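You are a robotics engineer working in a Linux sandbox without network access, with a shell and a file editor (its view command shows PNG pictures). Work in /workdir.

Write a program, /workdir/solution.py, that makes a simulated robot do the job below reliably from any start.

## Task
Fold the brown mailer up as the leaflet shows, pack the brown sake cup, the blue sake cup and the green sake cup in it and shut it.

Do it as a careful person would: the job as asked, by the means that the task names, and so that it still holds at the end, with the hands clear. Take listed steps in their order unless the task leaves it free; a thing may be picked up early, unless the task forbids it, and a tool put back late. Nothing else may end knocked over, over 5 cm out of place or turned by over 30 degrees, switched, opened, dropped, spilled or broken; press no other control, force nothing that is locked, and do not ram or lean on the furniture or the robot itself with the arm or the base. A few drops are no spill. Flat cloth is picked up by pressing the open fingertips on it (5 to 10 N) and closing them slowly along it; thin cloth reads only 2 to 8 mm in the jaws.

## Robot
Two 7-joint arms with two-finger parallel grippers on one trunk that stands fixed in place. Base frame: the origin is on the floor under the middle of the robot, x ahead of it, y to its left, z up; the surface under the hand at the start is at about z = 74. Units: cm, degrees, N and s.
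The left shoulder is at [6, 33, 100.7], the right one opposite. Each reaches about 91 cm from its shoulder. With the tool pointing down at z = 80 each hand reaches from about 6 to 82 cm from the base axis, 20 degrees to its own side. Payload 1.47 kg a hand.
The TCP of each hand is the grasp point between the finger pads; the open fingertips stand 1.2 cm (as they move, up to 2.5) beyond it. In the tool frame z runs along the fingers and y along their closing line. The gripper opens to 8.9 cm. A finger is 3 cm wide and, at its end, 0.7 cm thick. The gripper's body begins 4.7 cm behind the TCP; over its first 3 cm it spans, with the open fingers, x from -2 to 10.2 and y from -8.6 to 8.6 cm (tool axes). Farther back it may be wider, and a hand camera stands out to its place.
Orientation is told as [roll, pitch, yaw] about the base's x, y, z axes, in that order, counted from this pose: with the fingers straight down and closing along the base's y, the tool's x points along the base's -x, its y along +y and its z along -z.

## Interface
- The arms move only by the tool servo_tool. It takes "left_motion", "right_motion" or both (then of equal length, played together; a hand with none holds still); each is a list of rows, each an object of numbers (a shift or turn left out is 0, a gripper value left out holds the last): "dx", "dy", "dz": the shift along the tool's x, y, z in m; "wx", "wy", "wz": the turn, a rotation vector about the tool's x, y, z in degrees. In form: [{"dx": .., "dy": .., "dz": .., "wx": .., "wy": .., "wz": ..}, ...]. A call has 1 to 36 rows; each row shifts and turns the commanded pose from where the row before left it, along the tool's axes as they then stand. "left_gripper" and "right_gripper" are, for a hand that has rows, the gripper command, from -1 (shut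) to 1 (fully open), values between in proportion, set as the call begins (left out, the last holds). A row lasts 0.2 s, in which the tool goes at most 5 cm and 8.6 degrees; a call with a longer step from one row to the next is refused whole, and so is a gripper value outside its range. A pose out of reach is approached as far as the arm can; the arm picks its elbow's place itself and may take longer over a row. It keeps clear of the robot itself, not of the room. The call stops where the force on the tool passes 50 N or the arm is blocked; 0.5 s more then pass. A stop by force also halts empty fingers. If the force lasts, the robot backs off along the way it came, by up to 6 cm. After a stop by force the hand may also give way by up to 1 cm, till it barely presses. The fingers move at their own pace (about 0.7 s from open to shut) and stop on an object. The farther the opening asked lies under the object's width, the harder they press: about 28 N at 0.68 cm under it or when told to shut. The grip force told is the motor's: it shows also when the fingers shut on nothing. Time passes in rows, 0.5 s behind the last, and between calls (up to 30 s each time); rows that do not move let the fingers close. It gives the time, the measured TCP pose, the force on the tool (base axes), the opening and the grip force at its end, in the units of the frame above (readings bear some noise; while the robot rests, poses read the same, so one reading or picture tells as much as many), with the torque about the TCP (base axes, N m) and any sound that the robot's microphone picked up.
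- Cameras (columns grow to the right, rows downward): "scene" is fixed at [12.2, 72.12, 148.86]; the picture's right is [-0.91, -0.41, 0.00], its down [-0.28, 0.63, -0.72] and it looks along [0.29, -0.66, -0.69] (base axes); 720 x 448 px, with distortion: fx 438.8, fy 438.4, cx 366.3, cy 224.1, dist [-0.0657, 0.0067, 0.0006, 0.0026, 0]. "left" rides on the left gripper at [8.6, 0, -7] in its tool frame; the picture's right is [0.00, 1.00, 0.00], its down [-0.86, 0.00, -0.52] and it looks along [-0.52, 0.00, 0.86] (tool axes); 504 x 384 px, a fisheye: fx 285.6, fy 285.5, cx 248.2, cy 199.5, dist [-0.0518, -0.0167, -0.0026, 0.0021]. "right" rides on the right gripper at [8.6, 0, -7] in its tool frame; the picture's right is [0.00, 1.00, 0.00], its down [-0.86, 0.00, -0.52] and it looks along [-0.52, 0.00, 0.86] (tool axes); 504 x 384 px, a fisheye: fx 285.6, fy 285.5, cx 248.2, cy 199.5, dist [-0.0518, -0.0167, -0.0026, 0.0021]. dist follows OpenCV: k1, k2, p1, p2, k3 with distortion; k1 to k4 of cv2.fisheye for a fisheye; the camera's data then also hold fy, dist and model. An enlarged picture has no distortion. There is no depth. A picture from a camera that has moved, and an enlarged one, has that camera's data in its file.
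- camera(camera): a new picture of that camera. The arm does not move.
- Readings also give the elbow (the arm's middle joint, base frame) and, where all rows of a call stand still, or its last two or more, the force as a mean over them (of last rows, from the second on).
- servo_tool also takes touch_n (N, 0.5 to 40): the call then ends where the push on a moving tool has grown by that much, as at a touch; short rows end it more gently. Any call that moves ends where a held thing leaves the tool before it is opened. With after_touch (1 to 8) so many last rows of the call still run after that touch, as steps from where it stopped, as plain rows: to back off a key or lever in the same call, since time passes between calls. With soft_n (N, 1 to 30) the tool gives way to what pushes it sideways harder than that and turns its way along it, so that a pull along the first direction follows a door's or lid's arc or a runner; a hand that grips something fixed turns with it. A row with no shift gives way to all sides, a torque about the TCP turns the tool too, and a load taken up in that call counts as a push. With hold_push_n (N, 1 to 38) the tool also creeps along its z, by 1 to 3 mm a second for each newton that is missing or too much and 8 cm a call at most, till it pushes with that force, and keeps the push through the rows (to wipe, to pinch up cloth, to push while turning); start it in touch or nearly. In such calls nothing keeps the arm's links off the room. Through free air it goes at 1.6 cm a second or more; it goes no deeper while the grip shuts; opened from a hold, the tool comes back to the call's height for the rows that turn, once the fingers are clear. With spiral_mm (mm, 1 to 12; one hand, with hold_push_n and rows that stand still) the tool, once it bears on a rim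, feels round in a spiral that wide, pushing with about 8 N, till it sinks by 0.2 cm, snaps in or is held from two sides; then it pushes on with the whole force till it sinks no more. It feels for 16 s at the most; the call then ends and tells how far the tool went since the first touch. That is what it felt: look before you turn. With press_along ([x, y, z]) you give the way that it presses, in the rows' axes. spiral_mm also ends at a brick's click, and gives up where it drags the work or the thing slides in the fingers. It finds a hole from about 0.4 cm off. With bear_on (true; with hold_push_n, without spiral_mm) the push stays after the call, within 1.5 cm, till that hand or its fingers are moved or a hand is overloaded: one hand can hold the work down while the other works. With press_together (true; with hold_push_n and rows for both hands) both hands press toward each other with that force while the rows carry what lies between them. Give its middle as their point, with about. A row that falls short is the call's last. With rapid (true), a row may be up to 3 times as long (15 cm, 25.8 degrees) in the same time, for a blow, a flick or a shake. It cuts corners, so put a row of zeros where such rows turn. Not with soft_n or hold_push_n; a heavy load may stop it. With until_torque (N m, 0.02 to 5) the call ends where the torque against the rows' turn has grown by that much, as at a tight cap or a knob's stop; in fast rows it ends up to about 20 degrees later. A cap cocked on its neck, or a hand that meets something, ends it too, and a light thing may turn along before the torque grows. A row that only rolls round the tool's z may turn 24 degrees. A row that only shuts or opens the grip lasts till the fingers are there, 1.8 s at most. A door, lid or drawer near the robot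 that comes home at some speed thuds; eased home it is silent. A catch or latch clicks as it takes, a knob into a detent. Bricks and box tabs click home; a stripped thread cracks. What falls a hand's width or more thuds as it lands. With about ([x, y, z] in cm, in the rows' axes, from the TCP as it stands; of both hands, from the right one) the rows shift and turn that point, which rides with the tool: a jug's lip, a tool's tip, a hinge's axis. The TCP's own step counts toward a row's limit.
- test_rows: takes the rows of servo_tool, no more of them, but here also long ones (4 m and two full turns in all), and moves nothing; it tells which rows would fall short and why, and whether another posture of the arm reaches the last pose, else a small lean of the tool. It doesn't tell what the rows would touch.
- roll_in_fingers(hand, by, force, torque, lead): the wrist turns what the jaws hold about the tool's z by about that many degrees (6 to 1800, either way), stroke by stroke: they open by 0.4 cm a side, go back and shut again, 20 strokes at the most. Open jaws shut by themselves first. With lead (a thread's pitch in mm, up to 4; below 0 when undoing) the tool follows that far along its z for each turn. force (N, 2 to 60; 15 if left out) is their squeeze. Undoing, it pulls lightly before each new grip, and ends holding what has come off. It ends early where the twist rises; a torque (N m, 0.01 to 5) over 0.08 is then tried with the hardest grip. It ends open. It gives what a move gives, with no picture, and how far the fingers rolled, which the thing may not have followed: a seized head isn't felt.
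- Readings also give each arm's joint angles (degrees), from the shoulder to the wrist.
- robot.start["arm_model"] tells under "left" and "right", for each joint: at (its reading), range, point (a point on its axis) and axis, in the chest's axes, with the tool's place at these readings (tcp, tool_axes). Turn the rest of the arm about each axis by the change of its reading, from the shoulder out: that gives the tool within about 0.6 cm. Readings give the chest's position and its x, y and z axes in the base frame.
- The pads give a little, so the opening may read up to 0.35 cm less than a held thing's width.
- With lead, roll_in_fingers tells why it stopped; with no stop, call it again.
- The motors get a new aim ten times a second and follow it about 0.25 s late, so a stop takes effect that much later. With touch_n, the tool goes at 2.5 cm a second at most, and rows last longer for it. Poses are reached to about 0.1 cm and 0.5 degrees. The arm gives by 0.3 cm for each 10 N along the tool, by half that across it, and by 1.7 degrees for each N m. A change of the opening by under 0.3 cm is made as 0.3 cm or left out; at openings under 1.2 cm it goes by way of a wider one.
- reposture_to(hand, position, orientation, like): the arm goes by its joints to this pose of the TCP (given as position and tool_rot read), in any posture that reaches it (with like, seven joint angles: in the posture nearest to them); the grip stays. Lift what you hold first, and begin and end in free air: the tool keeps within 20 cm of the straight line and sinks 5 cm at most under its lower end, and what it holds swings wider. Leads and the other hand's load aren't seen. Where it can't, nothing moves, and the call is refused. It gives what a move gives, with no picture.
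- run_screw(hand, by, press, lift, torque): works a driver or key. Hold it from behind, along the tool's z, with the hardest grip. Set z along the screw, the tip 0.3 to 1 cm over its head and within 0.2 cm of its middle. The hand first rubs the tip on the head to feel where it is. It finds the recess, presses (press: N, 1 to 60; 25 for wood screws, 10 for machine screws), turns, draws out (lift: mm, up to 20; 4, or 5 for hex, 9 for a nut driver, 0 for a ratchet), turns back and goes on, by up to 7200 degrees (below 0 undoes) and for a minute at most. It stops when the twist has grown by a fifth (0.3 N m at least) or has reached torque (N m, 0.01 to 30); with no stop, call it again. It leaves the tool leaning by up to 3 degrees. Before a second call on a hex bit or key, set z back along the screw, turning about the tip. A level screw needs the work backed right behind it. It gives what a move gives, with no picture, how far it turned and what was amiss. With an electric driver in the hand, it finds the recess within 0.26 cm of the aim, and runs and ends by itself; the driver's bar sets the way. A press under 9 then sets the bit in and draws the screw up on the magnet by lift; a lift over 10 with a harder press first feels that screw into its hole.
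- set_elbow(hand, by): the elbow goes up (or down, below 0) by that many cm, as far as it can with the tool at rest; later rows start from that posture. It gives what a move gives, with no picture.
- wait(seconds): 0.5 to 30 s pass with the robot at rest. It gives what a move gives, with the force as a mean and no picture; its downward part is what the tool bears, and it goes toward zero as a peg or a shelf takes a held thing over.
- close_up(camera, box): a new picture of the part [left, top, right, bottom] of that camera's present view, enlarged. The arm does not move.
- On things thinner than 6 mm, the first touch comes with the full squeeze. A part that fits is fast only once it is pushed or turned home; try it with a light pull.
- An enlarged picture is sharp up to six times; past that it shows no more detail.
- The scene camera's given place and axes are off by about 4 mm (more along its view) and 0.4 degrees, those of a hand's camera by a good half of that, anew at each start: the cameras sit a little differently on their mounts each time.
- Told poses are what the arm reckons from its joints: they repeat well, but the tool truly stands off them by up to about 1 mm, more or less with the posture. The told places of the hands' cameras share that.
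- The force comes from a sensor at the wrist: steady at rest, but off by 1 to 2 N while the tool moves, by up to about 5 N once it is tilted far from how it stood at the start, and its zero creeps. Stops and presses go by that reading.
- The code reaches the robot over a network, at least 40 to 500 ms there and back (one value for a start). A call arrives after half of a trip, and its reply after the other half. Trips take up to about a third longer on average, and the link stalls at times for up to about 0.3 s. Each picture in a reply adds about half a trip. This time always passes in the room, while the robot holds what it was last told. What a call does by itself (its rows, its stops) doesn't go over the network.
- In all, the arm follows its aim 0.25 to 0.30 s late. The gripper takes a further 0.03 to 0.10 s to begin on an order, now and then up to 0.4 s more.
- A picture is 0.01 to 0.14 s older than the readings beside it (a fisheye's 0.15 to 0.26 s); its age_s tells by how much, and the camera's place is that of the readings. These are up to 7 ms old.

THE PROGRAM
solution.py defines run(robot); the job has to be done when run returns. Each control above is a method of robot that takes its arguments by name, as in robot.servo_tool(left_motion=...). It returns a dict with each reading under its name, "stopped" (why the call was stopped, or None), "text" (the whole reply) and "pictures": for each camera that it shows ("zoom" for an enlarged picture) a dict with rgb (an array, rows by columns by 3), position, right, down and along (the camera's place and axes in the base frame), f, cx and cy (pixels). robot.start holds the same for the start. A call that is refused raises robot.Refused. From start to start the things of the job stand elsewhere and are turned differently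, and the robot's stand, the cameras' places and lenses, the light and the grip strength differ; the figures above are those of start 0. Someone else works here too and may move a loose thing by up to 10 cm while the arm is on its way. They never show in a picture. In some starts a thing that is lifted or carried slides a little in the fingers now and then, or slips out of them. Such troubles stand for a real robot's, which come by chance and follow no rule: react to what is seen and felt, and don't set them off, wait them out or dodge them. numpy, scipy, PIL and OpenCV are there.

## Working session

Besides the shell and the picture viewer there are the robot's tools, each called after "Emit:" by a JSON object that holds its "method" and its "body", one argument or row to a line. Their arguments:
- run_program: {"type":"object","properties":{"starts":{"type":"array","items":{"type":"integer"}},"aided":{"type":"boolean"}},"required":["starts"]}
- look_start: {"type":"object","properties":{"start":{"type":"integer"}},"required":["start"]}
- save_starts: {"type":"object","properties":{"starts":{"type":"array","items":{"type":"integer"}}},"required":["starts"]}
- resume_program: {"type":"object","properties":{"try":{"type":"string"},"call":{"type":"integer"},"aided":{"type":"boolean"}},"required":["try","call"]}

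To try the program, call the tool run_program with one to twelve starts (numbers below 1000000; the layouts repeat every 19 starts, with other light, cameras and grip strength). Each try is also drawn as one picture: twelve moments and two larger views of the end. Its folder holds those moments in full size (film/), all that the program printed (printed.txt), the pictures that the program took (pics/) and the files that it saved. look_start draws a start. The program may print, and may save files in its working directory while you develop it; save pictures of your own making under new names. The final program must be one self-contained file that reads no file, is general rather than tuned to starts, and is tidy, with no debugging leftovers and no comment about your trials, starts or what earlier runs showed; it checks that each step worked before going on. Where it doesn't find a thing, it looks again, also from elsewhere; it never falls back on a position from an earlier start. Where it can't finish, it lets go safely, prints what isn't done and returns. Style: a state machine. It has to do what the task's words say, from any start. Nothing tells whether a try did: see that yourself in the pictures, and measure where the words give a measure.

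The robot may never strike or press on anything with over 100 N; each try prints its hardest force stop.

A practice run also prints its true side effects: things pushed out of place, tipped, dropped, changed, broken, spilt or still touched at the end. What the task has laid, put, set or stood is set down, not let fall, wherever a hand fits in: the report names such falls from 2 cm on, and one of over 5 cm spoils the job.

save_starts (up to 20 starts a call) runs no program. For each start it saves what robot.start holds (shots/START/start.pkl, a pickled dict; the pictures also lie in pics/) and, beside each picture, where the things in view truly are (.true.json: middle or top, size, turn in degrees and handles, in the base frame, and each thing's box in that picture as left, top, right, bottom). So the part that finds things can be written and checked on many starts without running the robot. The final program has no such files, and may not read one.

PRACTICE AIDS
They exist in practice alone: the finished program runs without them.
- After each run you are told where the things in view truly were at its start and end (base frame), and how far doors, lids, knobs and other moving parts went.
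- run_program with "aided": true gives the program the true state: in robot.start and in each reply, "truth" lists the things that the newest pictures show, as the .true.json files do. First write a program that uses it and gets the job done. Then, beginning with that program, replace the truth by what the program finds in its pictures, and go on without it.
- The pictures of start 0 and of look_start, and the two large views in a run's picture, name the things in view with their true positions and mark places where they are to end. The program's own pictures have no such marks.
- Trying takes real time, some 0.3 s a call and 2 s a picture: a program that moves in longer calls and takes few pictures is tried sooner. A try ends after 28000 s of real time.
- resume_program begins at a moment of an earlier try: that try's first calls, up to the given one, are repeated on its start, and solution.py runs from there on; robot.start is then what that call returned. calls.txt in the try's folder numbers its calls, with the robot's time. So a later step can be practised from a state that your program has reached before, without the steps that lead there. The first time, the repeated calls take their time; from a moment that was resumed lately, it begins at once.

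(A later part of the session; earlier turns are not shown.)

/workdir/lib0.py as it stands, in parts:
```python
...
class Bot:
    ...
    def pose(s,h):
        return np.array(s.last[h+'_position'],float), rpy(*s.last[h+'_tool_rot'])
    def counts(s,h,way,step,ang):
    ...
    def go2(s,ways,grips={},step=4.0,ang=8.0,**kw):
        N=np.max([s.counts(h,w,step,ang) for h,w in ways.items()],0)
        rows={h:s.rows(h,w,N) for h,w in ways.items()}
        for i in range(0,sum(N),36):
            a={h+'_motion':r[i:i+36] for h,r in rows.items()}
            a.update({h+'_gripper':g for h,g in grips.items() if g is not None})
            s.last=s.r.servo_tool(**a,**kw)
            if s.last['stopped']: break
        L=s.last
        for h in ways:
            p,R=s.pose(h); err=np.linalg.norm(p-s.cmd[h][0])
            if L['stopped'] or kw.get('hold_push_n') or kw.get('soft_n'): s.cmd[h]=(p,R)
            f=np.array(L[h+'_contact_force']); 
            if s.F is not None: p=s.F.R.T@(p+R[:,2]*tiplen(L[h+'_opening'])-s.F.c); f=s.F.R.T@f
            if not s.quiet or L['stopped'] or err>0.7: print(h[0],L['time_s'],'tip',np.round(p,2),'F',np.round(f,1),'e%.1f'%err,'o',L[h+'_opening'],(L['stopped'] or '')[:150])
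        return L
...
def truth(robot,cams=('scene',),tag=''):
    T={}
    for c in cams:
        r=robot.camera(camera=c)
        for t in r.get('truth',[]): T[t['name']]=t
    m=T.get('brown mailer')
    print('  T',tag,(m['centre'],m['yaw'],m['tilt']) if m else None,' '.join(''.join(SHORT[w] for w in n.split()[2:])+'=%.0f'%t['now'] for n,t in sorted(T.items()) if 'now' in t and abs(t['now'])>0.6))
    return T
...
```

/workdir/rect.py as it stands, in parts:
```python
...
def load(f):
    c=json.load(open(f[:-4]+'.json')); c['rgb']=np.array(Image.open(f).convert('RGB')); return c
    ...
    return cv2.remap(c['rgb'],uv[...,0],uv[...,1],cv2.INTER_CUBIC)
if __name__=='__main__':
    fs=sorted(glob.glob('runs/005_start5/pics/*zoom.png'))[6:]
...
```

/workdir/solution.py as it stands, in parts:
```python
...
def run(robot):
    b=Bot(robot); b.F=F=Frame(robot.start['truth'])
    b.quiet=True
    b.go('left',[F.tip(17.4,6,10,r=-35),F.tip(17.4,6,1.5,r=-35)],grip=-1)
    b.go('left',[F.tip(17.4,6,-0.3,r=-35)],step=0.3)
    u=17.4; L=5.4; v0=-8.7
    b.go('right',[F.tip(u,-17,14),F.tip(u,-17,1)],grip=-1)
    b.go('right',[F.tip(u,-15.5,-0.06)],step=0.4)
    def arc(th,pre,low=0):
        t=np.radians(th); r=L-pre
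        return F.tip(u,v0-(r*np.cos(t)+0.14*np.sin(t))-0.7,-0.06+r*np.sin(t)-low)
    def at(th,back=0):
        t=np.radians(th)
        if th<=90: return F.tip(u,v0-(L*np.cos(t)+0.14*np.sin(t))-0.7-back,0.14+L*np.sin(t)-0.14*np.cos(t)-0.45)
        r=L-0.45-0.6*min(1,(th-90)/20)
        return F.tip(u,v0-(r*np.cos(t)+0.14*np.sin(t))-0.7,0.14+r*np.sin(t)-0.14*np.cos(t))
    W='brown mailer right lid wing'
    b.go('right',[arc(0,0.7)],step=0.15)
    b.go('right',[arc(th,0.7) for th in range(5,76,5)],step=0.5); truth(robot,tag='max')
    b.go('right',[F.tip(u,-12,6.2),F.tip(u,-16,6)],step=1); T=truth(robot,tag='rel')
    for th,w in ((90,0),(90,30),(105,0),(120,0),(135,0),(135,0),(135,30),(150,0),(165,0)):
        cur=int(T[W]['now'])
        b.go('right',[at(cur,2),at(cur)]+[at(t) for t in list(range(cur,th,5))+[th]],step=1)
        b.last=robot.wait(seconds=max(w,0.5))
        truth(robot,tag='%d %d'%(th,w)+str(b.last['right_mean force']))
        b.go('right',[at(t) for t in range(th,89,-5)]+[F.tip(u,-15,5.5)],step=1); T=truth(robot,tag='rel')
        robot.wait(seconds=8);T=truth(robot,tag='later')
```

View /workdir/start0/pics/000_scene.png

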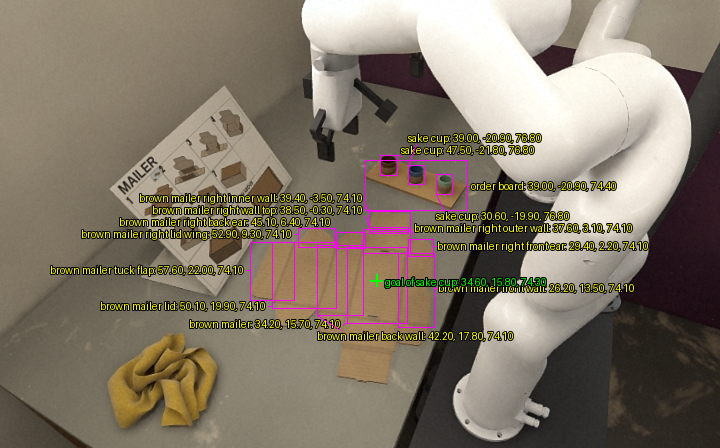

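```bash
mkdir -p /workdir/dev && cd /workdir && cat > dev/standin.py <<'EOF'
"""Rough local stand-in (own measurements) used to check clearances of the manoeuvres."""
import numpy as np, mujoco, cv2, pickle, copy
from scipy.spatial.transform import Rotation as Rot
R0=np.array([[-1,0,0],[0,1,0],[0,0,-1.]])
T=0.14
def f(*a): return ' '.join('%.6g'%(x/100) for x in np.ravel(a))
class B:
    meshes=[]; creases={}
def slab(name,poly,o,rgba='.75 .55 .35 1'):
    P=np.array(poly,float)-o; V=[(x,y,z) for x,y in P for z in (-T,T)]
    B.meshes.append(f'<mesh name="{name}" vertex="{f(V)}"/>')
    lo,hi=P.min(0),P.max(0)
    if len(P)==4 and abs(cv2.contourArea(P.astype('f4'))-np.prod(hi-lo))<.01:
        return f'<geom name="{name}" class="card" type="box" pos="{f((lo+hi)/2,[])} 0" size="{f((hi-lo)/2)} {f(T)}" rgba="{rgba}"/>' if False else f'<geom name="{name}" class="card" type="box" pos="{f(*((lo+hi)/2),0)}" size="{f(*((hi-lo)/2),T)}" rgba="{rgba}"/>'
    return f'<geom name="{name}" class="card" type="mesh" mesh="{name}" rgba="{rgba}"/>'
def rect(u0,u1,v0,v1): return [(u0,v0),(u1,v0),(u1,v1),(u0,v1)]
def panel(name,o,po,axis,length,poly,kids='',rgba='.75 .55 .35 1'):
    o=np.array(o,float); B.creases[name]=length; k=0.0095*length*57.3/100
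    return f'<body name="{name}" pos="{f(*(o-po),0)}"><joint name="{name}" axis="{axis}" range="-100 178" stiffness="{k}" frictionloss="{k*8.5/57.3}" damping="{k*.02}" armature="2e-5"/>{slab(name,poly,o,rgba)}{kids}</body>'
def blank():
    s=slab('base',rect(-5.15,5.15,-9.83,9.83),np.zeros(2))
    for n,su in (('f',-1),('b',1)):
        o=np.array([su*5.15,0]); kids=''
        for m,sv in (('L',1),('R',-1)):
            poly=[(su*a,sv*b) for a,b in [(5.45,9.5),(11.25,9.5),(11.15,11.8),(9.6,14.25),(5.85,14.25),(5.45,13.85)]]
            kids+=panel(m+n+'e',(su*8,sv*9.5),o,f'{sv} 0 0',5.8,poly,rgba='.85 .5 .3 1')
        if n=='b':
            lo=np.array([11.46,0]); k2=panel('tuck',(21.41,0),lo,'0 -1 0',16.5,[(21.41,-8.25),(24.9,-8.25),(26.45,-7.6),(27.1,-6.05),(27.1,6.05),(26.45,7.6),(24.9,8.25),(21.41,8.25)],rgba='.8 .7 .35 1')
            for m,sv in (('L',1),('R',-1)):
                poly=[(a,sv*b) for a,b in [(11.75,8.7),(20.8,8.7),(18.9,14.1),(15.95,14.1),(14.36,13.0),(12.96,11.7),(11.96,10.2)]]
                k2+=panel(m+'lidw',(16,sv*8.7),lo,f'{sv} 0 0',9.05,poly,rgba='.8 .45 .4 1')
            kids+=panel('lid',lo,o,'0 -1 0',17.4,rect(11.46,21.41,-8.7,8.7),k2,rgba='.7 .6 .45 1')
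        s+=panel(n,o,np.zeros(2),f'0 {-su} 0',19,rect(*sorted((su*5.15,su*11.45)),-9.5,9.5),kids)
    for m,sv in (('L',1),('R',-1)):
        o1,o2,o3=[np.array([0,sv*v]) for v in (9.83,16.14,16.83)]
        i=panel(m+'in',o3,o2,f'{sv} 0 0',9.8,[(-4.9,sv*16.83),(4.9,sv*16.83),(4.65,sv*22.95),(-4.65,sv*22.95)],rgba='.6 .6 .35 1')
        t=panel(m+'top',o2,o1,f'{sv} 0 0',9.9,rect(-4.95,4.95,*sorted((sv*16.14,sv*16.83))),i)
        s+=panel(m+'out',o1,np.zeros(2),f'{sv} 0 0',10.6,rect(-5.3,5.3,*sorted((sv*9.83,sv*16.14))),t,rgba='.65 .5 .3 1')
    return s
def box(n,x,y,z,c='.2 .2 .22 1',cl='hand'):
    lo=np.array([x[0],y[0],z[0]]);hi=np.array([x[1],y[1],z[1]])
    return f'<geom name="{n}" class="{cl}" type="box" pos="{f((lo+hi)/2)}" size="{f(abs(hi-lo)/2)}" rgba="{c}"/>'
def hull(n,V,c='.2 .2 .22 1'):
    B.meshes.append(f'<mesh name="{n}" vertex="{f(V)}"/>'); return f'<geom name="{n}" class="hand" type="mesh" mesh="{n}" rgba="{c}"/>'
def tiplen(o): y=o/2-.9; return np.sqrt(5.5**2-y*y)-3.0
def hand(h):
    W='.9 .9 .95 1'
    s=hull(h+'.body',[(x,y,-4.7) for x in(-2.1,2.85) for y in(-4.9,4.9)]+[(x,y,-13.5) for x in(-3.75,3.75) for y in(-4.9,4.9)],W)
    s+=f'<geom name="{h}.wrist" class="hand" type="cylinder" fromto="{f(0,0,-13.5,0,0,-33)}" size=".045" rgba="{W}"/>'
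    s+=box(h+'.dark',(-5.75,-3.25),(-1.5,1.5),(-11.9,-7.9))+box(h+'.cam',(7.9,10.5),(-1.3,1.3),(-10.2,-7))
    s+=f'<geom name="{h}.strut" class="hand" type="capsule" fromto="{f(9,0,-9.5,3.5,0,-13)}" size=".005" rgba=".2 .2 .2 1"/>'
    for n,g in (('p',1),('m',-1)):
        s+=f'<body name="{h}{n}" gravcomp="1"><inertial pos="0 0 0" mass=".1" diaginertia="1e-4 1e-4 1e-4"/><joint name="{h}{n}y" type="slide" axis="0 {g} 0" armature=".5"/><joint name="{h}{n}z" type="slide" axis="0 0 1" armature=".5"/>'
        s+=box(f'{h}.pad{n}',(-1.5,1.5),(0,g*.7),(-1.37,2.43),'.3 .3 .6 1','pad')+box(f'{h}.rib{n}',(-.8,.8),(g*.7,g*1.4),(-1.37,1.53))
        s+=hull(f'{h}.link{n}',[(x,g*y,z) for x in(-.8,.8) for y,z in[(.5,-1.37),(1.4,-1.0),(2.0,-2.07),(3.3,-3.4),(3.1,-4.3),(.6,-2.6)]])
        s+=box(f'{h}.knuckle{n}',(-1.4,1.4),(g*2.0,g*4.7),(-5.5,-3.3))+'</body>'
    return f'<body name="{h}" gravcomp="1"><freejoint name="{h}"/><inertial pos="0 0 0" mass="3" diaginertia=".03 .03 .03"/>{s}</body>'
def xml(ctr,yaw,cups):
    B.meshes=[]; b=blank(); H=hand('l')+hand('r'); eq=''
    ys=np.linspace(0,8.9,30); c=np.polyfit(ys/200,(tiplen(ys)-2.43)/100,4)[::-1]
    for h in 'lr':
        eq+=f'<joint joint1="{h}my" joint2="{h}py" solref=".003 1" solimp=".999 .999 .001"/>'
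        for n in 'pm': eq+=f'<joint joint1="{h}{n}z" joint2="{h}{n}y" polycoef="{" ".join(map(str,c))}" solref=".003 1" solimp=".999 .999 .001"/>'
    C=''.join(f'<body name="{n}" pos="{f(x,y,76.8)}"><freejoint/><geom name="{n}" type="cylinder" size="{f(d/2,1.9)}" mass=".03" rgba="{c}"/></body>' for n,x,y,d,c in cups)
    return f'''<mujoco><option timestep=".001" cone="elliptic" impratio="5" integrator="implicitfast"><flag multiccd="enable"/></option>
<default><geom solref=".003 1" solimp=".98 .995 .0005" friction=".5 .005 .0001"/><joint solreffriction=".003 1" solimpfriction=".999 .999 .001"/>
<default class="card"><geom density="165" friction=".45"/></default><default class="hand"><geom friction=".45"/></default><default class="pad"><geom friction=".55"/></default></default>
<asset>{''.join(B.meshes)}</asset><worldbody><geom name="table" type="box" pos=".7 0 .72" size=".505 .8 .02" rgba=".5 .52 .5 1"/>
<geom name="board" type="box" pos=".39 -.21 .7445" size=".13 .055 .0045" rgba=".7 .5 .3 1"/>
<body name="base" pos="{f(*ctr,74.14)}" euler="0 0 {yaw}"><freejoint name="base"/>{b}</body>{H}{C}</worldbody><equality>{eq}</equality></mujoco>'''
NAMES={'f':'front wall','b':'back wall','lid':'lid','tuck':'tuck flap'}
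for m,M in (('L','left'),('R','right')):
    NAMES.update({m+'fe':M+' front ear',m+'be':M+' back ear',m+'lidw':M+' lid wing',m+'out':M+' outer wall',m+'top':M+' wall top',m+'in':M+' inner wall'})
class Robot:
    class Refused(Exception): pass
    def __init__(s,ctr=(35,17),yaw=0,preset={}):
        cups=[('brown',47.5,-21,4.4,'.4 .2 .1 1'),('blue',39,-21,4.0,'.1 .2 .7 1'),('green',30.5,-21,3.6,'.3 .6 .3 1')]
        s.m=m=mujoco.MjModel.from_xml_string(xml(ctr,yaw,cups)); s.d=d=mujoco.MjData(m)
        s.cr=list(B.creases); s.q=np.array([m.joint(n).qposadr[0] for n in s.cr]); s.peak=np.zeros(len(s.cr))
        s.cmd={'l':(np.array([45,25,105.]),R0.copy()),'r':(np.array([40,-22,107.]),R0.copy())}; s.g={'l':1.,'r':1.}; s.gp={'l':4.45,'r':4.45}
        for h in 'lr':
            a=m.joint(h).qposadr[0]; d.qpos[a:a+3]=s.cmd[h][0]/100; d.qpos[a+3:a+7]=np.roll(Rot.from_matrix(R0).as_quat(),1)
            for n in 'pm': d.joint(h+n+'y').qpos=.0445; d.joint(h+n+'z').qpos=(tiplen(8.9)-2.43)/100
        for n,a in preset.items():
            i=s.cr.index(n); d.qpos[s.q[i]]=np.radians(a); m.qpos_spring[s.q[i]]=np.radians(a-8.5*np.sign(a)); s.peak[i]=(a+9)/.63
        s.F={h:np.zeros(3) for h in 'lr'}; s.fg={h:0 for h in 'lr'}; s.touch={}; s.frames=[]; s.film=None; s.latched=set(); s.gap=99
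        s.gname=[m.geom(i).name for i in range(m.ngeom)]
        s.hg={h:[i for i,n in enumerate(s.gname) if n.startswith(h+'.')] for h in 'lr'}
        s.ix={h:(m.body(h).id,m.joint(h).dofadr[0],m.joint(h+'py').qposadr[0],m.joint(h+'py').dofadr[0]) for h in 'lr'}
        mujoco.mj_forward(m,d); s.start=s.reply(None)
    def tick(s,aim):
        m,d=s.m,s.d
        for h in 'lr':
            b,a,qy,vy=s.ix[h]; p,R=aim[h]; Q=d.xmat[b].reshape(3,3)
            e=Q.T@(p/100-d.xpos[b]); Fs=Q@(e*[2000,2000,3300]); s.F[h]=-Fs
            E=Q.T@R; w=.5*np.array([E[2,1]-E[1,2],E[0,2]-E[2,0],E[1,0]-E[0,1]])
            d.qfrc_applied[a:a+3]=Fs-150*d.qvel[a:a+3]; d.qfrc_applied[a+3:a+6]=34*w-1.6*d.qvel[a+3:a+6]
            s.gp[h]+=np.clip((s.g[h]+1)/2*4.45-(.35 if s.g[h]<=-1 else 0)-s.gp[h],-.025,.025)
            s.fg[h]=np.clip((s.gp[h]/100-d.qpos[qy])*16000,-56,56); d.qfrc_applied[vy]=s.fg[h]-150*d.qvel[vy]
        mujoco.mj_step(m,d,4)
        th=np.degrees(d.qpos[s.q]); r=np.degrees(m.qpos_spring[s.q]); s.peak=np.maximum(s.peak,th)
        r=np.maximum(r,np.minimum(.63*th-17.5,th-27)); r=np.minimum(r,np.maximum(th+27,.63*th+17.5))
        m.qpos_spring[s.q]=np.radians(r)
        for n in 'LR':
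            i=[s.cr.index(n+k) for k in('out','top','in')]
            if n not in s.latched and abs(th[i[0]]-90)<5 and th[i[1]]+th[i[2]]>176:
                s.latched.add(n); print('   click',n,np.round(th[i]))
            if n in s.latched: m.qpos_spring[s.q[i]]=np.pi/2
    def contacts(s):
        w=np.zeros(6); cur={}
        for i in range(s.d.ncon):
            c=s.d.contact[i]; a,b=s.gname[c.geom1],s.gname[c.geom2]
            if '.' not in a: a,b=b,a
            if '.' not in a or a[:2]==b[:2]: continue
            mujoco.mj_contactForce(s.m,s.d,i,w); cur[a+'|'+b]=cur.get(a+'|'+b,0)+w[0]
        for k,v in cur.items(): s.touch[k]=max(s.touch.get(k,0),v)
    def servo_tool(s,left_motion=None,right_motion=None,left_gripper=None,right_gripper=None,touch_n=None,**kw):
        M={h:r for h,r in (('l',left_motion),('r',right_motion)) if r}; stopped=None
        for h,g in (('l',left_gripper),('r',right_gripper)):
            if g is not None: s.g[h]=g
        F0={h:s.F[h].copy() for h in M}
        for i in range(len(next(iter(M.values())))):
            st={h:(np.array([M[h][i].get(k,0) for k in('dx','dy','dz')])*100,np.array([M[h][i].get(k,0) for k in('wx','wy','wz')])) for h in M}
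            assert all(np.linalg.norm(t)<=5.001 and (np.linalg.norm(w)<=8.601 or np.linalg.norm(w[:2])<1e-3) for t,w in st.values()),'row too long'
            n=50 if not touch_n else max(50,int(max(np.linalg.norm(t) for t,w in st.values())/2.5/.004))
            dd={h:(s.cmd[h][1]@t/n,Rot.from_rotvec(w/n,degrees=True).as_matrix()) for h,(t,w) in st.items()}
            for k in range(n):
                for h,(t,Q) in dd.items(): s.cmd[h]=(s.cmd[h][0]+t,s.cmd[h][1]@Q)
                s.tick(s.cmd)
                if k%10==9:
                    s.contacts(); Fc={h:s.F[h]+150*s.d.qvel[s.ix[h][1]:s.ix[h][1]+3] for h in M}
                    if touch_n and k>15 and any(np.linalg.norm(Fc[h]-F0[h])>touch_n for h in M): stopped='touch'; break
                    if any(np.linalg.norm(Fc[h])>70 for h in M): stopped='force'; break
            s.gap=min(s.gap,min(mujoco.mj_geomDistance(s.m,s.d,a,b,.1,None) for a in s.hg['l'] for b in s.hg['r'] if np.linalg.norm(s.d.geom_xpos[a]-s.d.geom_xpos[b])<.25 or (a==s.hg['l'][0] and b==s.hg['r'][0]))*100)
            if s.film is not None: s.film.append(s.d.qpos.copy())
            if stopped: break
        for k in range(80): s.tick(s.cmd)
        return s.reply(stopped)
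    def wait(s,seconds):
        for k in range(int(seconds/.004)): s.tick(s.cmd)
        return s.reply(None)
    def camera(s,camera): return s.reply(None)
    def reply(s,stopped):
        d=s.d; r={'stopped':stopped,'time_s':round(d.time,1),'text':'','pictures':{}}
        for h,H in (('l','left'),('r','right')):
            b,a,qy,vy=s.ix[h]
            r.update({H+'_position':list(d.xpos[b]*100),H+'_tool_rot':list(Rot.from_matrix(d.xmat[b].reshape(3,3)@R0.T).as_euler('xyz',degrees=True)),H+'_contact_force':list(s.F[h]),H+'_mean force':list(s.F[h]),H+'_opening':round(d.qpos[qy]*200,2),H+'_finger_force':abs(s.fg[h])/2})
        b=d.body('base'); Q=b.xmat.reshape(3,3)
        r['truth']=[dict(name='brown mailer',centre=[round(float(x)*100,2) for x in b.xpos],yaw=round(float(np.degrees(np.arctan2(Q[1,0],Q[0,0])))-90,1),tilt=round(float(np.degrees(np.arccos(min(1,Q[2,2]))))))]
        r['truth']+=[dict(name='brown mailer '+NAMES[n],now=float(np.degrees(d.qpos[q]))) for n,q in zip(s.cr,s.q)]
        r['truth']+=[dict(name=n+' sake cup',centre=list(d.body(n).xpos*100)) for n in('brown','blue','green')]
        return r
    def report(s):
        print('   touch:',' '.join('%s=%.1f'%kv for kv in s.touch.items() if kv[1]>.05),'| gap %.1f'%s.gap); s.touch={}; s.gap=99
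    def render(s,az,el,at,dist=70,W=330,H=270,fov=32,qpos=None):
        m=s.m; d=mujoco.MjData(m); d.qpos[:]=s.d.qpos if qpos is None else qpos; mujoco.mj_kinematics(m,d)
        az,el=np.radians([az,el]); fw=-np.array([np.cos(az)*np.cos(el),np.sin(az)*np.cos(el),np.sin(el)])
        rt=np.cross(fw,[0,0,1]); rt/=np.linalg.norm(rt); dn=np.cross(fw,rt); o=(np.array(at)-fw*dist)/100; fo=W/2/np.tan(np.radians(fov/2))
        img=np.full((H,W,3),.95); Z=np.full((H,W),9.); X,Y=np.meshgrid(np.arange(W)-W/2,np.arange(H)-H/2)
        V=(fw+X[...,None]/fo*rt+Y[...,None]/fo*dn); V/=np.linalg.norm(V,axis=-1,keepdims=True)
        gid=np.zeros(W*H,np.int32); ds=np.zeros(W*H); N=np.zeros(W*H*3)
        mujoco.mj_forward(m,d); mujoco.mj_multiRay(m,d,o,V.ravel(),None,1,-1,gid,ds,N,W*H,5.)
        gid=gid.reshape(H,W); N=N.reshape(H,W,3); L=-fw*.6+[0,0,.7]+rt*.4; L/=np.linalg.norm(L)
        img=np.where(gid[...,None]>=0,m.geom_rgba[gid,:3]*(.55+.55*np.clip(N@L,-.3,1))[...,None],.95)
        e=np.zeros((H,W),bool); e[1:]|=gid[1:]!=gid[:-1]; e[:,1:]|=gid[:,1:]!=gid[:,:-1]; img[e]*=.45
        return (np.clip(img,0,1)[...,::-1]*255).astype('u1')
    def sheet(s,name,poses,views,cols=None,**kw):
        c=s.d.body('base').xpos*100+[0,0,8]
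        I=[s.render(a,e,c,qpos=q,**kw) for a,e in views for q in poses]; cols=cols or len(poses)
        while len(I)%cols: I.append(I[0]*0)
        cv2.imwrite(name,np.vstack([np.hstack(I[i:i+cols]) for i in range(0,len(I),cols)]))
if __name__=='__main__':
    import time; r=Robot(preset=dict(f=90,b=90,Lfe=90,Lbe=80,Rlidw=40,Rin=40)); t=time.time(); r.wait(2); print(time.time()-t,r.reply(None)['truth'][:6])
    r.cmd['r']=(np.array([35,10,85.]),R0); r.g['r']=-1; r.wait(2); t=time.time()
    r.sheet('tmp/s.png',[None],[(200,30),(-90,10),(0,89)],3,fov=45); print(time.time()-t)
EOF
python3 dev/standin.py
```

```text
0.1573348045349121 [{'name': 'brown mailer', 'centre': [35.0, 17.0, 74.14], 'yaw': -90.0, 'tilt': 0}, {'name': 'brown mailer left front ear', 'now': 89.96121536246754}, {'name': 'brown mailer right front ear', 'now': -2.1440131821676997e-06}, {'name': 'brown mailer front wall', 'now': 89.89414837126058}, {'name': 'brown mailer left back ear', 'now': 79.96125953327422}, {'name': 'brown mailer right back ear', 'now': -1.3114832949502124e-06}]
0.1003103256225586
```

View /workdir/tmp/s.png

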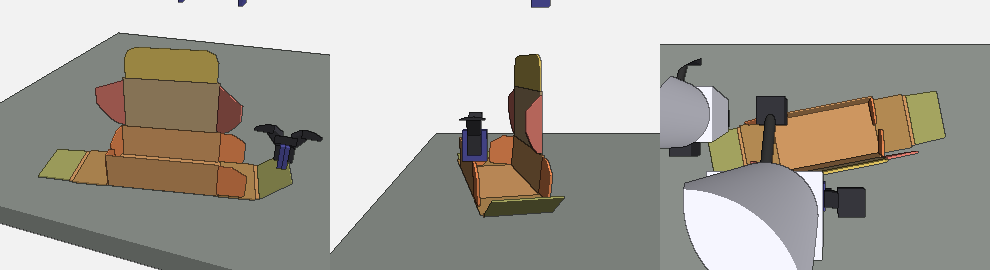

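```bash
cd /workdir && python3 - <<'EOF'
s=open('dev/standin.py').read()
a=s.index("        gid=np.zeros(W*H,np.int32)"); b=s.index("        img=np.where(gid")
s=s[:a]+'''        gid=np.full((H,W),-1); N=np.zeros((H,W,3))
        if not hasattr(s,'hulls'):
            from scipy.spatial import ConvexHull
            s.hulls=[]
            for i in range(m.ngeom):
                z=m.geom_size[i]; t=m.geom_type[i]
                if t==7: k=m.geom_dataid[i]; P=m.mesh_vert[m.mesh_vertadr[k]:m.mesh_vertadr[k]+m.mesh_vertnum[k]].astype(float)
                elif t==6: P=np.array([[a,b,c] for a in(-1,1) for b in(-1,1) for c in(-1,1)])*z
                else: P=np.array([[z[0]*np.cos(a),z[0]*np.sin(a),c*z[1]] for a in np.arange(12)*np.pi/6 for c in(-1,1)])
                s.hulls.append((P,np.unique(np.round(ConvexHull(P).equations,6),axis=0)))
        for i,(P,E) in enumerate(s.hulls):
            Q=d.geom_xmat[i].reshape(3,3); p=d.geom_xpos[i]; w=P@Q.T+p-o; z=w@fw
            if z.min()<.05: x0,x1,y0,y1=0,W,0,H
            else:
                x=w@rt/z*fo+W/2; y=w@dn/z*fo+H/2; x0,x1,y0,y1=max(0,int(x.min())-1),min(W,int(x.max())+2),max(0,int(y.min())-1),min(H,int(y.max())+2)
            if x0>=x1 or y0>=y1: continue
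            n=E[:,:3]@Q.T; dd=E[:,3]+n@(o-p); den=V[y0:y1,x0:x1]@n.T+1e-12; t=-dd/den
            te=np.where(den<0,t,-9); k=te.argmax(-1); te=te.max(-1); tx=np.where(den>0,t,9).min(-1)
            hit=(te<tx)&(te>0)&(te<Z[y0:y1,x0:x1]); Z[y0:y1,x0:x1][hit]=te[hit]; gid[y0:y1,x0:x1][hit]=i; N[y0:y1,x0:x1][hit]=n[k[hit]]
        L=-fw*.6+[0,0,.7]+rt*.4; L/=np.linalg.norm(L)
'''+s[b:]
s=s[:s.index("if __name__")]
open('dev/standin.py','w').write(s)
EOF
grep -n "" runs/012_start2/calls.txt | head -8; python3 - <<'EOF'
import pickle
s=pickle.load(open('/workdir/shots/2/start.pkl','rb'))
print([k for k in s]); print(s['arm_model']['left'])
EOF
cat solution.py | sed -n '88,200p'
```

```text
1:1 2.5 s servo_tool
2:2 4.4 s servo_tool
3:3 7.6 s servo_tool
4:4 9.3 s servo_tool
5:5 12.1 s servo_tool
6:6 15.8 s servo_tool
7:7 16.0 s camera
8:8 18.5 s servo_tool
['stopped', 'text', 'time_s', 'left_position', 'left_tool_rot', 'left_contact_force', 'left_ft_torque', 'left_opening', 'left_finger_force', 'left_joint angles', 'left_elbow', 'right_position', 'right_tool_rot', 'right_contact_force', 'right_ft_torque', 'right_opening', 'right_finger_force', 'right_joint angles', 'right_elbow', 'chest position', 'chest axes', 'pictures', 'arm_model']
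{'at': [71.23, -21.72, -47.77, 118.07, -16.3, 77.45, -150.7], 'range': [[-175.0, 175.0], [-116.0, 118.0], [-175.0, 175.0], [-3.0, 181.0], [-175.0, 175.0], [-95.0, 178.0], [-175.0, 175.0]], 'point': [[6.0, 33.0, 0.0], [6.0, 33.0, 0.0], [2.51, 43.27, 27.22], [7.25, 41.41, 28.53], [38.9, 26.21, 28.33], [38.9, 26.21, 28.33], [45.53, 22.5, 18.62]], 'axis': [[0.0, 0.0, -1.0], [0.9468, 0.3217, 0.0], [0.119, -0.3504, -0.929], [0.4151, 0.8676, -0.274], [-0.8519, 0.4763, 0.2177], [0.488, 0.8728, 0.0], [0.0004, -0.0002, 1.0]], 'slides': [False, False, False, False, False, False, False], 'tcp': [45.52, 22.5, 3.64], 'tool_axes': [[-1.0, -0.0015, 0.0004], [-0.0015, 1.0, 0.0002], [-0.0004, 0.0002, -1.0]]}
    b.quiet=True
    b.go('left',[F.tip(17.4,6,10,r=-35),F.tip(17.4,6,1.5,r=-35)],grip=-1)
    b.go('left',[F.tip(17.4,6,-0.3,r=-35)],step=0.3)
    u=17.4; L=5.4; v0=-8.7
    b.go('right',[F.tip(u,-17,14),F.tip(u,-17,1)],grip=-1)
    b.go('right',[F.tip(u,-15.5,-0.06)],step=0.4)
    def arc(th,pre,low=0):
        t=np.radians(th); r=L-pre
        return F.tip(u,v0-(r*np.cos(t)+0.14*np.sin(t))-0.7,-0.06+r*np.sin(t)-low)
    def at(th,back=0):
        t=np.radians(th)
        if th<=90: return F.tip(u,v0-(L*np.cos(t)+0.14*np.sin(t))-0.7-back,0.14+L*np.sin(t)-0.14*np.cos(t)-0.45)
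        r=L-0.45-0.6*min(1,(th-90)/20)
        return F.tip(u,v0-(r*np.cos(t)+0.14*np.sin(t))-0.7,0.14+r*np.sin(t)-0.14*np.cos(t))
    W='brown mailer right lid wing'
    b.go('right',[arc(0,0.7)],step=0.15)
    b.go('right',[arc(th,0.7) for th in range(5,76,5)],step=0.5); truth(robot,tag='max')
    b.go('right',[F.tip(u,-12,6.2),F.tip(u,-16,6)],step=1); T=truth(robot,tag='rel')
    for th,w in ((90,0),(90,30),(105,0),(120,0),(135,0),(135,0),(135,30),(150,0),(165,0)):
        cur=int(T[W]['now'])
        b.go('right',[at(cur,2),at(cur)]+[at(t) for t in list(range(cur,th,5))+[th]],step=1)
        b.last=robot.wait(seconds=max(w,0.5))
        truth(robot,tag='%d %d'%(th,w)+str(b.last['right_mean force']))
        b.go('right',[at(t) for t in range(th,89,-5)]+[F.tip(u,-15,5.5)],step=1); T=truth(robot,tag='rel')
        robot.wait(seconds=8);T=truth(robot,tag='later')
```

```bash
cd /workdir && cat > dev/core.py <<'EOF'
import numpy as np
import cv2
from scipy.spatial.transform import Rotation as Rot

TABLE = 74.0
DOWN = np.diag([-1.0, 1.0, -1.0])      # tool axes with the fingers straight down
FULL = 8.9                             # widest opening
HANDS = ('left', 'right')
SIDE = {'left': 1, 'right': -1}
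OTHER = {'left': 'right', 'right': 'left'}


class Failed(Exception):
    """A step did not work."""


def vec(*values):
    return np.array(values, float)


def sin(angle):
    return np.sin(np.radians(angle))


def cos(angle):
    return np.cos(np.radians(angle))


def turn(*rotvec):
    return Rot.from_rotvec(rotvec, degrees=True).as_matrix()


def sweep(first, last, step=6.0):
    return np.linspace(first, last, int(np.ceil(abs(last - first) / step)) + 1)


def tip_length(opening):
    """How far the fingertips stand beyond the TCP."""
    return np.sqrt(5.5 ** 2 - (opening / 2 - 0.9) ** 2) - 3.0


class Frame:
    """A place on the table: u ahead, v to the left, z up."""

    def __init__(self, x, y, yaw):
        self.origin, self.yaw = vec(x, y, TABLE), yaw
        self.axes = turn(0, 0, yaw)

    def point(self, uvz):
        return self.origin + np.asarray(uvz, float) @ self.axes.T

    def local(self, xyz):
        return (np.asarray(xyz, float) - self.origin) @ self.axes

    def pose(self, uvz, yaw=0, lean=(0, 0), opening=0.0, at=(0, 0, 0)):
        """The tool pose that puts the gripper's point `at` (tool axes, from the middle of the
        fingertips) on `uvz`, with the hand leaning toward +u and +v by `lean` degrees."""
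        axes = self.axes @ turn(-lean[1], lean[0], 0) @ turn(0, 0, yaw) @ DOWN
        return self.point(uvz) - axes @ (vec(*at) + vec(0, 0, tip_length(opening))), axes


class Arms:
    """Turns lists of poses into servo rows and keeps track of the commanded poses."""

    def __init__(self, robot):
        self.robot, self.reading = robot, robot.start
        self.aim = {hand: self.pose(hand) for hand in HANDS}
        self.log = None

    def pose(self, hand):
        angles = self.reading[hand + '_tool_rot']
        return (vec(*self.reading[hand + '_position']),
                Rot.from_euler('xyz', angles, degrees=True).as_matrix() @ DOWN)

    def force(self, hand):
        return vec(*self.reading[hand + '_contact_force'])

    def opening(self, hand):
        return self.reading[hand + '_opening']

    def move(self, hand, way, opening=None, step=4.0, **options):
        return self.move_both({hand: way}, {hand: opening}, step, **options)

    def move_both(self, ways, openings, step=4.0, **options):
        counts = np.max([self._counts(hand, way, step) for hand, way in ways.items()], axis=0)
        rows = {hand: self._rows(hand, way, counts) for hand, way in ways.items()}
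        grips = {hand + '_gripper': float(np.clip(2 * width / FULL - 1, -1, 1))
                 for hand, width in openings.items() if width is not None}
        for first in range(0, counts.sum(), 36):
            motions = {hand + '_motion': rows[hand][first:first + 36] for hand in ways}
            self.reading = self.robot.servo_tool(**motions, **grips, **options)
            if self.reading['stopped']:
                break
        for hand, way in ways.items():
            self.aim[hand] = self.pose(hand) if self.reading['stopped'] else way[-1]
        if self.log: self.log(ways)
        return self.reading['stopped']

    def grip(self, hand, opening):
        self.move(hand, [self.aim[hand]] * 3, opening)

    def _counts(self, hand, way, step):
        counts = []
        for (p, P), (q, Q) in zip([self.aim[hand]] + way, way):
            angle = np.degrees(Rot.from_matrix(P.T @ Q).magnitude())
            counts.append(max(1, int(np.ceil(max(np.linalg.norm(q - p) / step, angle / 8.4)))))
        return counts

    def _rows(self, hand, way, counts):
        rows = []
        for (p, P), (q, Q), count in zip([self.aim[hand]] + way, way, counts):
            twist = Rot.from_matrix(P.T @ Q).as_rotvec(degrees=True) / count
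            for _ in range(count):
                shift = P.T @ (q - p) / count / 100
                rows.append(dict(zip(('dx', 'dy', 'dz', 'wx', 'wy', 'wz'), map(float, (*shift, *twist)))))
                P = P @ turn(*twist)
        return rows
EOF
cat > dev/aid.py <<'EOF'
np.set_printoptions(suppress=True)
SHORT={'right':'R','left':'L','back':'b','front':'f','ear':'e','wall':'','outer':'out','inner':'in','top':'top','lid':'lid','wing':'w','tuck':'tuck','flap':''}
class Aid:
    def __init__(s,robot,arms):
        s.robot,s.arms=robot,arms; s.T={}; s.box=None; s.verbose=False; s.local=hasattr(robot,'report'); arms.log=s.log; s.take(robot.start.get('truth',[]))
    def take(s,L):
        T={t['name']:t for t in L}; s.T.update(T); m=T.get('brown mailer')
        if m: s.box=Frame(m['centre'][0],m['centre'][1],(m['yaw']+90+180)%360-180)
        return T
    def angle(s,k):
        for n,t in s.T.items():
            if 'now' in t and ''.join(SHORT[w] for w in n.split()[2:])==k: return t['now']
    def look(s,tag='',cams=('scene',)):
        T={}
        for c in cams: T.update(s.take(s.robot.camera(camera=c).get('truth',[])))
        m=T.get('brown mailer')
        print('T',tag,'(%.1f %.1f %.1f y%.1f t%s)'%(*m['centre'],s.box.yaw,m['tilt']) if m else None,' '.join(''.join(SHORT[w] for w in n.split()[2:])+'=%.0f'%t['now'] for n,t in sorted(T.items()) if 'now' in t and abs(t['now'])>1.5))
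        if s.local: s.robot.report(); s.robot.frames.append(s.robot.d.qpos.copy())
        return s.box
    def log(s,ways):
        A=s.arms; L=A.reading
        for h,w in ways.items():
            p,R=A.pose(h); e=np.linalg.norm(p-w[-1][0]); ea=np.degrees(Rot.from_matrix(R.T@w[-1][1]).magnitude())
            if s.verbose or L['stopped'] or e>1.0 or ea>3:
                print(' ',h[0],L['time_s'],np.round(s.box.local(p+R[:,2]*tip_length(A.opening(h))),2),'F',np.round(A.force(h)@s.box.axes,1),'e%.1f/%.0f'%(e,ea),'o',A.opening(h),(L['stopped'] or '')[:110])
EOF
cat > dev/sim.py <<'EOF'
import sys; sys.path[:0]=['/workdir','/workdir/dev']
import standin, numpy as np
def load():
    g={}; exec(compile(open('/workdir/solution.py').read(),'solution.py','exec'),g); return g
def go(views=((-90,5),),cols=None,film=0,sheet={},**kw):
    r=standin.Robot(**kw); r.film=[]
    try: load()['run'](r)
    finally:
        P=r.frames if not film else [r.film[int(i)] for i in np.linspace(0,len(r.film)-1,film)]
        if P and views: r.sheet('/workdir/tmp/s.png',P,views,cols,**sheet)
    return r
EOF
cat > mk.sh <<'EOF'
#!/bin/bash
# builds solution.py from the parts and the run() given on stdin
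cd /workdir; cat dev/core.py dev/steps.py dev/aid.py - > solution.py
EOF
chmod +x mk.sh
cat > dev/steps.py <<'EOF'


HALF = 0.14          # half the card's thickness
BASE_U, BASE_V = 5.15, 9.83
WALL = 6.3
HIGH = 27.0          # fingertip height that clears the standing lid


def upright(frame, pose, height=HIGH):
    """The same pose, raised so that the TCP is at this height."""
    return vec(pose[0][0], pose[0][1], TABLE + height), pose[1]


def drawn_back(pose, by):
    return pose[0] - by * pose[1][:, 2], pose[1]


def raised(pose, by):
    return pose[0] + vec(0, 0, by), pose[1]


class Job:
    def __init__(self, robot):
        self.robot = robot
        self.arms = Arms(robot)
        self.yaw = {hand: 0.0 for hand in HANDS}
        self.box = None

    def travel(self, hand, pose, opening=None, height=HIGH):
        """Goes up, over and down to a pose, turning the wrist the way that its joint allows."""
        here = self.arms.aim[hand]
        top = max(TABLE + height, pose[0][2])
        first, last = vec(*here[0][:2], max(top, here[0][2])), vec(*pose[0][:2], top)
        (yaw0, lean0), (yaw1, lean1) = (self._split(hand, axes) for axes in (here[1], pose[1]))
        parts = 1 + int(abs(yaw1 - yaw0) // 30)
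        way = [(first, here[1])]
        for share in np.arange(1, parts + 1) / parts:
            axes = turn(*(lean0 + share * (lean1 - lean0))) @ turn(0, 0, yaw0 + share * (yaw1 - yaw0)) @ DOWN
            way.append((first + share * (last - first), axes))
        self.arms.move(hand, way + [pose], opening)

    @staticmethod
    def _split(hand, axes):
        lean = Rot.align_vectors([-axes[:, 2]], [[0, 0, 1]])[0]
        flat = lean.as_matrix().T @ axes @ DOWN
        yaw = SIDE[hand] * np.degrees(np.arctan2(flat[1, 0], flat[0, 0]))
        return SIDE[hand] * ((yaw + 40) % 360 - 40), lean.as_rotvec(degrees=True)

    def press(self, hand, pose, opening=0.0, depth=0.55, height=HIGH):
        """Holds the card down at a pose that just touches it."""
        self.travel(hand, raised(pose, 1.0), opening, height)
        self.arms.move(hand, [raised(pose, -depth)], step=0.4)
EOF
./mk.sh <<'EOF'
def run(robot):
    j=Job(robot); A=j.arms; aid=Aid(robot,A); B=aid.box; aid.verbose=True
    # drag test
    j.travel('right',B.pose((-5,-30,25)))
    j.press('left',B.pose((0,0,0.28),180,opening=8.9),8.9,depth=0.25)
    print(A.reading['left_joint angles']); aid.look('pressed')
    G=Frame(36,16,0)
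    A.move('left',[G.pose((0,0,0.03),180,opening=8.9)],step=1)
    B=aid.look('dragged')
    A.move('left',[G.pose((0,0,4),180,opening=8.9)],step=1)
    # front wall, narrow side
    j.press('left',B.pose((9,3,0.28),0,(0,30),at=(0,0.7,0)),0,height=8)
    print(A.reading['left_joint angles'])
    v=3; L=6.3
    def P(r,th,dz=0,back=0): return B.pose((-5.15-r*cos(th)-HALF*sin(th)-back,v,HALF+r*sin(th)-HALF*cos(th)+dz),0,at=(-1.5,0,0))
    j.travel('right',P(L+1.2,0,1),0,height=12); print(A.reading['right_joint angles'])
    A.move('right',[P(L+0.6,0,-0.06)],step=0.4)
    A.move('right',[P(L-0.7,0,-0.06)],step=0.2)
    A.move('right',[P(L-0.7,t,-0.06) for t in sweep(5,60,5)],step=0.5); aid.look('60')
    A.move('right',[P(L,60,-1.2,1.0)],step=0.5); aid.look('rel')
    A.move('right',[P(L,t,-1.5) for t in sweep(55,90)]+[P(L-1.5,t) for t in sweep(96,160)],step=1); aid.look('160'); print(A.reading['right_joint angles'])
    A.move('right',[P(L-1.5,t) for t in sweep(160,70,12)],step=2); aid.look('rel')
EOF
python3 -c "
import sys; sys.path.insert(0,'dev')
import sim; sim.go(ctr=(33,18),yaw=-15,cols=3,views=((-120,15),),sheet=dict(fov=45))"
```

```text
  r 1.9 [ -5.   -30.    26.22] F [-0.  0.  0.] e0.0/0 o 8.9 
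  l 8.6 [0.   0.   1.28] F [-0.  0.  0.] e0.0/0 o 8.9 
  l 9.8 [0.   0.   0.28] F [-0.   0.   7.8] e0.2/0 o 8.93 Traceback (most recent call last):
  File "<string>", line 3, in <module>
    import sim; sim.go(ctr=(33,18),yaw=-15,cols=3,views=((-120,15),),sheet=dict(fov=45))
                ~~~~~~^^^^^^^^^^^^^^^^^^^^^^^^^^^^^^^^^^^^^^^^^^^^^^^^^^^^^^^^^^^^^^^^^^
  File "/workdir/dev/sim.py", line 7, in go
    try: load()['run'](r)
         ~~~~~~~~~~~~~^^^
  File "solution.py", line 200, in run
    print(A.reading['left_joint angles']); aid.look('pressed')
          ~~~~~~~~~^^^^^^^^^^^^^^^^^^^^^
KeyError: 'left_joint angles'
```

```bash
cd /workdir && sed -i "s/H+'_opening':round/H+'_joint angles':[],H+'_opening':round/" dev/standin.py && python3 -c "
import sys; sys.path.insert(0,'dev')
import sim; sim.go(ctr=(33,18),yaw=-15,cols=3,views=((-120,15),),sheet=dict(fov=45))"
```

```text
  r 1.9 [ -5.   -30.    26.22] F [-0.  0.  0.] e0.0/0 o 8.9 
  l 8.6 [0.   0.   1.28] F [-0.  0.  0.] e0.0/0 o 8.9 
  l 9.8 [0.   0.   0.28] F [-0.   0.   7.8] e0.2/0 o 8.93 
[]
T pressed (33.0 18.0 74.1 y-15.0 t0) 
   touch: l.padp|base=3.9 l.padm|base=3.9 | gap 10.0
  l 10.9 [ 3.23 -1.1   0.28] F [-3.7  1.2  7.3] e0.3/0 o 8.97 
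T dragged (34.0 17.3 74.1 y-13.9 t0) 
   touch: l.padm|base=24.5 l.padp|base=20.2 | gap 10.0
  l 12.0 [ 2.28 -0.79  4.  ] F [ 0. -0. -0.] e0.0/0 o 8.9 
  l 18.5 [9.   2.39 1.63] F [-0.  0.  0.] e0.0/0 o -0.0 
  l 19.6 [9.   2.36 0.62] F [ 0.   2.3 16. ] e0.5/0 o -0.0 
[]
  r 22.8 [-14.15   3.     1.  ] F [ 0. -0.  0.] e0.0/0 o -0.0 
[]
  r 23.9 [-13.6   3.   -0. ] F [-1.  0.  2.] e0.1/0 o -0.0 
  r 25.6 [-12.83   3.     0.01] F [-11.2   0.    2.2] e0.6/0 o -0.0 
  r 28.3 [-10.59   3.01   5.04] F [-19.8   0.1   5.7] e1.0/1 o -0.0 
T 60 (35.8 16.8 75.7 y-14.1 t18) b=17
   touch: l.padp|b=18.7 r.padp|table=5.7 r.padm|table=6.2 r.padp|f=9.8 r.padm|f=12.8 | gap 0.0
  r 29.2 [-12.78   2.98   4.33] F [ 0. -0.  0.] e0.0/0 o -0.0 
T rel (35.5 16.9 74.1 y-14.1 t0) 
   touch: r.padp|f=7.4 r.padm|f=10.9 l.padp|b=18.4 | gap 5.5
  r 33.4 [-4.51  3.11  2.22] F [-17.4   1.2  10.6] e0.9/3 o -0.0 
T 160 (35.5 16.9 74.1 y-14.1 t0) 
   touch: l.padp|b=28.3 l.cam|r.body=33.1 | gap -0.0
[]
  r 35.5 [-10.04   3.     4.6 ] F [-0. -0.  0.] e0.0/0 o -0.0 
T rel (35.5 16.9 74.1 y-14.0 t0) 
   touch: l.padp|b=25.9 l.cam|r.body=18.5 | gap -0.0
```

Emit:
{"method": "run_program", "body": {
  "starts": [0],
  "aided": true
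}}

```text
start 0: the program crashed; ended at 12 s after 5 calls; force stops 0; side effects: cup box is still touched; picture: runs/013_start0/film.png
truly, at the start (base frame, cm): brown mailer middle [34.2, 15.7, 74.1], turned -75.0 degrees; sake cup middle [47.5, -21.8, 76.8], turned -96.0 degrees; brown mailer inside top [34.6, 15.8, 74.3], turned -75.0 degrees; sake cup middle [39.0, -20.9, 76.8], turned -96.0 degrees; sake cup middle [30.6, -19.9, 76.8], turned -96.0 degrees; brown mailer right back ear middle [45.1, 6.4, 74.1], turned to 0.0 degrees (shut 90.0, open 0.0); brown mailer back wall middle [42.2, 17.8, 74.1], turned to -0.0 degrees (shut 90.0, open 0.0); brown mailer right lid wing middle [52.9, 9.3, 74.1], turned to 0.0 degrees (shut 90.0, open 0.0); brown mailer lid middle [50.1, 19.9, 74.1], turned to -0.0 degrees (shut 90.0, open 0.0); brown mailer right outer wall middle [37.6, 3.1, 74.1], turned to -0.0 degrees (shut 90.0, open 0.0); order board middle [39.0, -20.9, 74.4], turned -96.0 degrees; brown mailer right wall top middle [38.5, -0.3, 74.1], turned to -0.0 degrees (shut 90.0, open 0.0); brown mailer right inner wall middle [39.4, -3.5, 74.1], turned to -0.0 degrees (shut 90.0, open 0.0); brown mailer tuck flap middle [57.6, 22.0, 74.1], turned to -0.0 degrees (shut 90.0, open 0.0); brown mailer right front ear middle [29.4, 2.2, 74.1], turned to -0.0 degrees (shut 90.0, open 0.0); brown mailer front wall middle [26.2, 13.5, 74.1], turned to 0.0 degrees (shut 90.0, open 0.0)
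truly, at the end (base frame, cm): brown mailer middle [34.2, 15.7, 74.1], turned -75.0 degrees; sake cup middle [47.5, -21.8, 76.8], turned -96.0 degrees; brown mailer inside top [34.6, 15.8, 74.3], turned -75.0 degrees; sake cup middle [39.0, -20.9, 76.8], turned -96.0 degrees; sake cup middle [30.6, -19.9, 76.8], turned -96.0 degrees; brown mailer front wall middle [26.2, 13.5, 74.2], turned to 0.0 degrees (shut 90.0, open 0.0); brown mailer back wall middle [42.2, 17.8, 74.1], turned to -0.0 degrees (shut 90.0, open 0.0); brown mailer left outer wall middle [30.8, 28.2, 74.2], turned to 0.0 degrees (shut 90.0, open 0.0); brown mailer right outer wall middle [37.6, 3.1, 74.2], turned to 0.0 degrees (shut 90.0, open 0.0); brown mailer left front ear middle [23.3, 24.9, 74.2], turned to 0.0 degrees (shut 90.0, open 0.0); brown mailer right front ear middle [29.4, 2.2, 74.2], turned to 0.0 degrees (shut 90.0, open 0.0); brown mailer left back ear middle [39.0, 29.1, 74.2], turned to 0.0 degrees (shut 90.0, open 0.0); brown mailer right back ear middle [45.1, 6.4, 74.2], turned to 0.0 degrees (shut 90.0, open 0.0); brown mailer lid middle [50.1, 19.9, 74.1], turned to 0.0 degrees (shut 90.0, open 0.0); brown mailer left wall top middle [29.9, 31.6, 74.2], turned to -0.0 degrees (shut 90.0, open 0.0); brown mailer right wall top middle [38.5, -0.3, 74.2], turned to -0.0 degrees (shut 90.0, open 0.0)
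truly, parts that move: brown mailer right back ear turns from 90 (shut) to 0 (open) degrees: 0 at the start, 0 to 0 on the way, 0 at the end; brown mailer back wall turns from 90 (shut) to 0 (open) degrees: -0 at the start, -0 to -0 on the way, -0 at the end; brown mailer right lid wing turns from 90 (shut) to 0 (open) degrees: 0 at the start, 0 to 0 on the way, 0 at the end; brown mailer lid turns from 90 (shut) to 0 (open) degrees: -0 at the start, -0 to -0 on the way, 0 at the end; brown mailer right outer wall turns from 90 (shut) to 0 (open) degrees: -0 at the start, -0 to -0 on the way, 0 at the end; brown mailer right wall top turns from 90 (shut) to 0 (open) degrees: -0 at the start, -0 to -0 on the way, -0 at the end; brown mailer right inner wall turns from 90 (shut) to 0 (open) degrees: -0 at the start, -0 to -0 on the way, -0 at the end; brown mailer tuck flap turns from 90 (shut) to 0 (open) degrees: -0 at the start, -0 to -0 on the way, -0 at the end
  r 1.6 [ -5.04 -30.01  26.18] F [0.1 0.1 0.2] e0.1/0 o 8.88 
  l 9.5 [-0.07  0.06  1.17] F [ 0.8  0.1 -0.2] e0.1/0 o 8.88 
  l 11.0 [-0.05 -0.    0.29] F [-3.1  2.4 10.4] e0.3/0 o 8.92 
[4.5, 2.9, 26.3, 157.6, -4.4, 19.9, 49.8]
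T pressed (34.2 15.7 74.1 y15.0 t0) 
Traceback (most recent call last):
  File "solution.py", line 200, in run
    print(A.reading['left_joint angles']); aid.look('pressed')
                                           ~~~~~~~~^^^^^^^^^^^
  File "solution.py", line 187, in look
    if s.local: s.robot.report(); s.robot.frames.append(s.robot.d.qpos.copy())
                ~~~~~~~~~~~~~~^^
Refused: no such method
```

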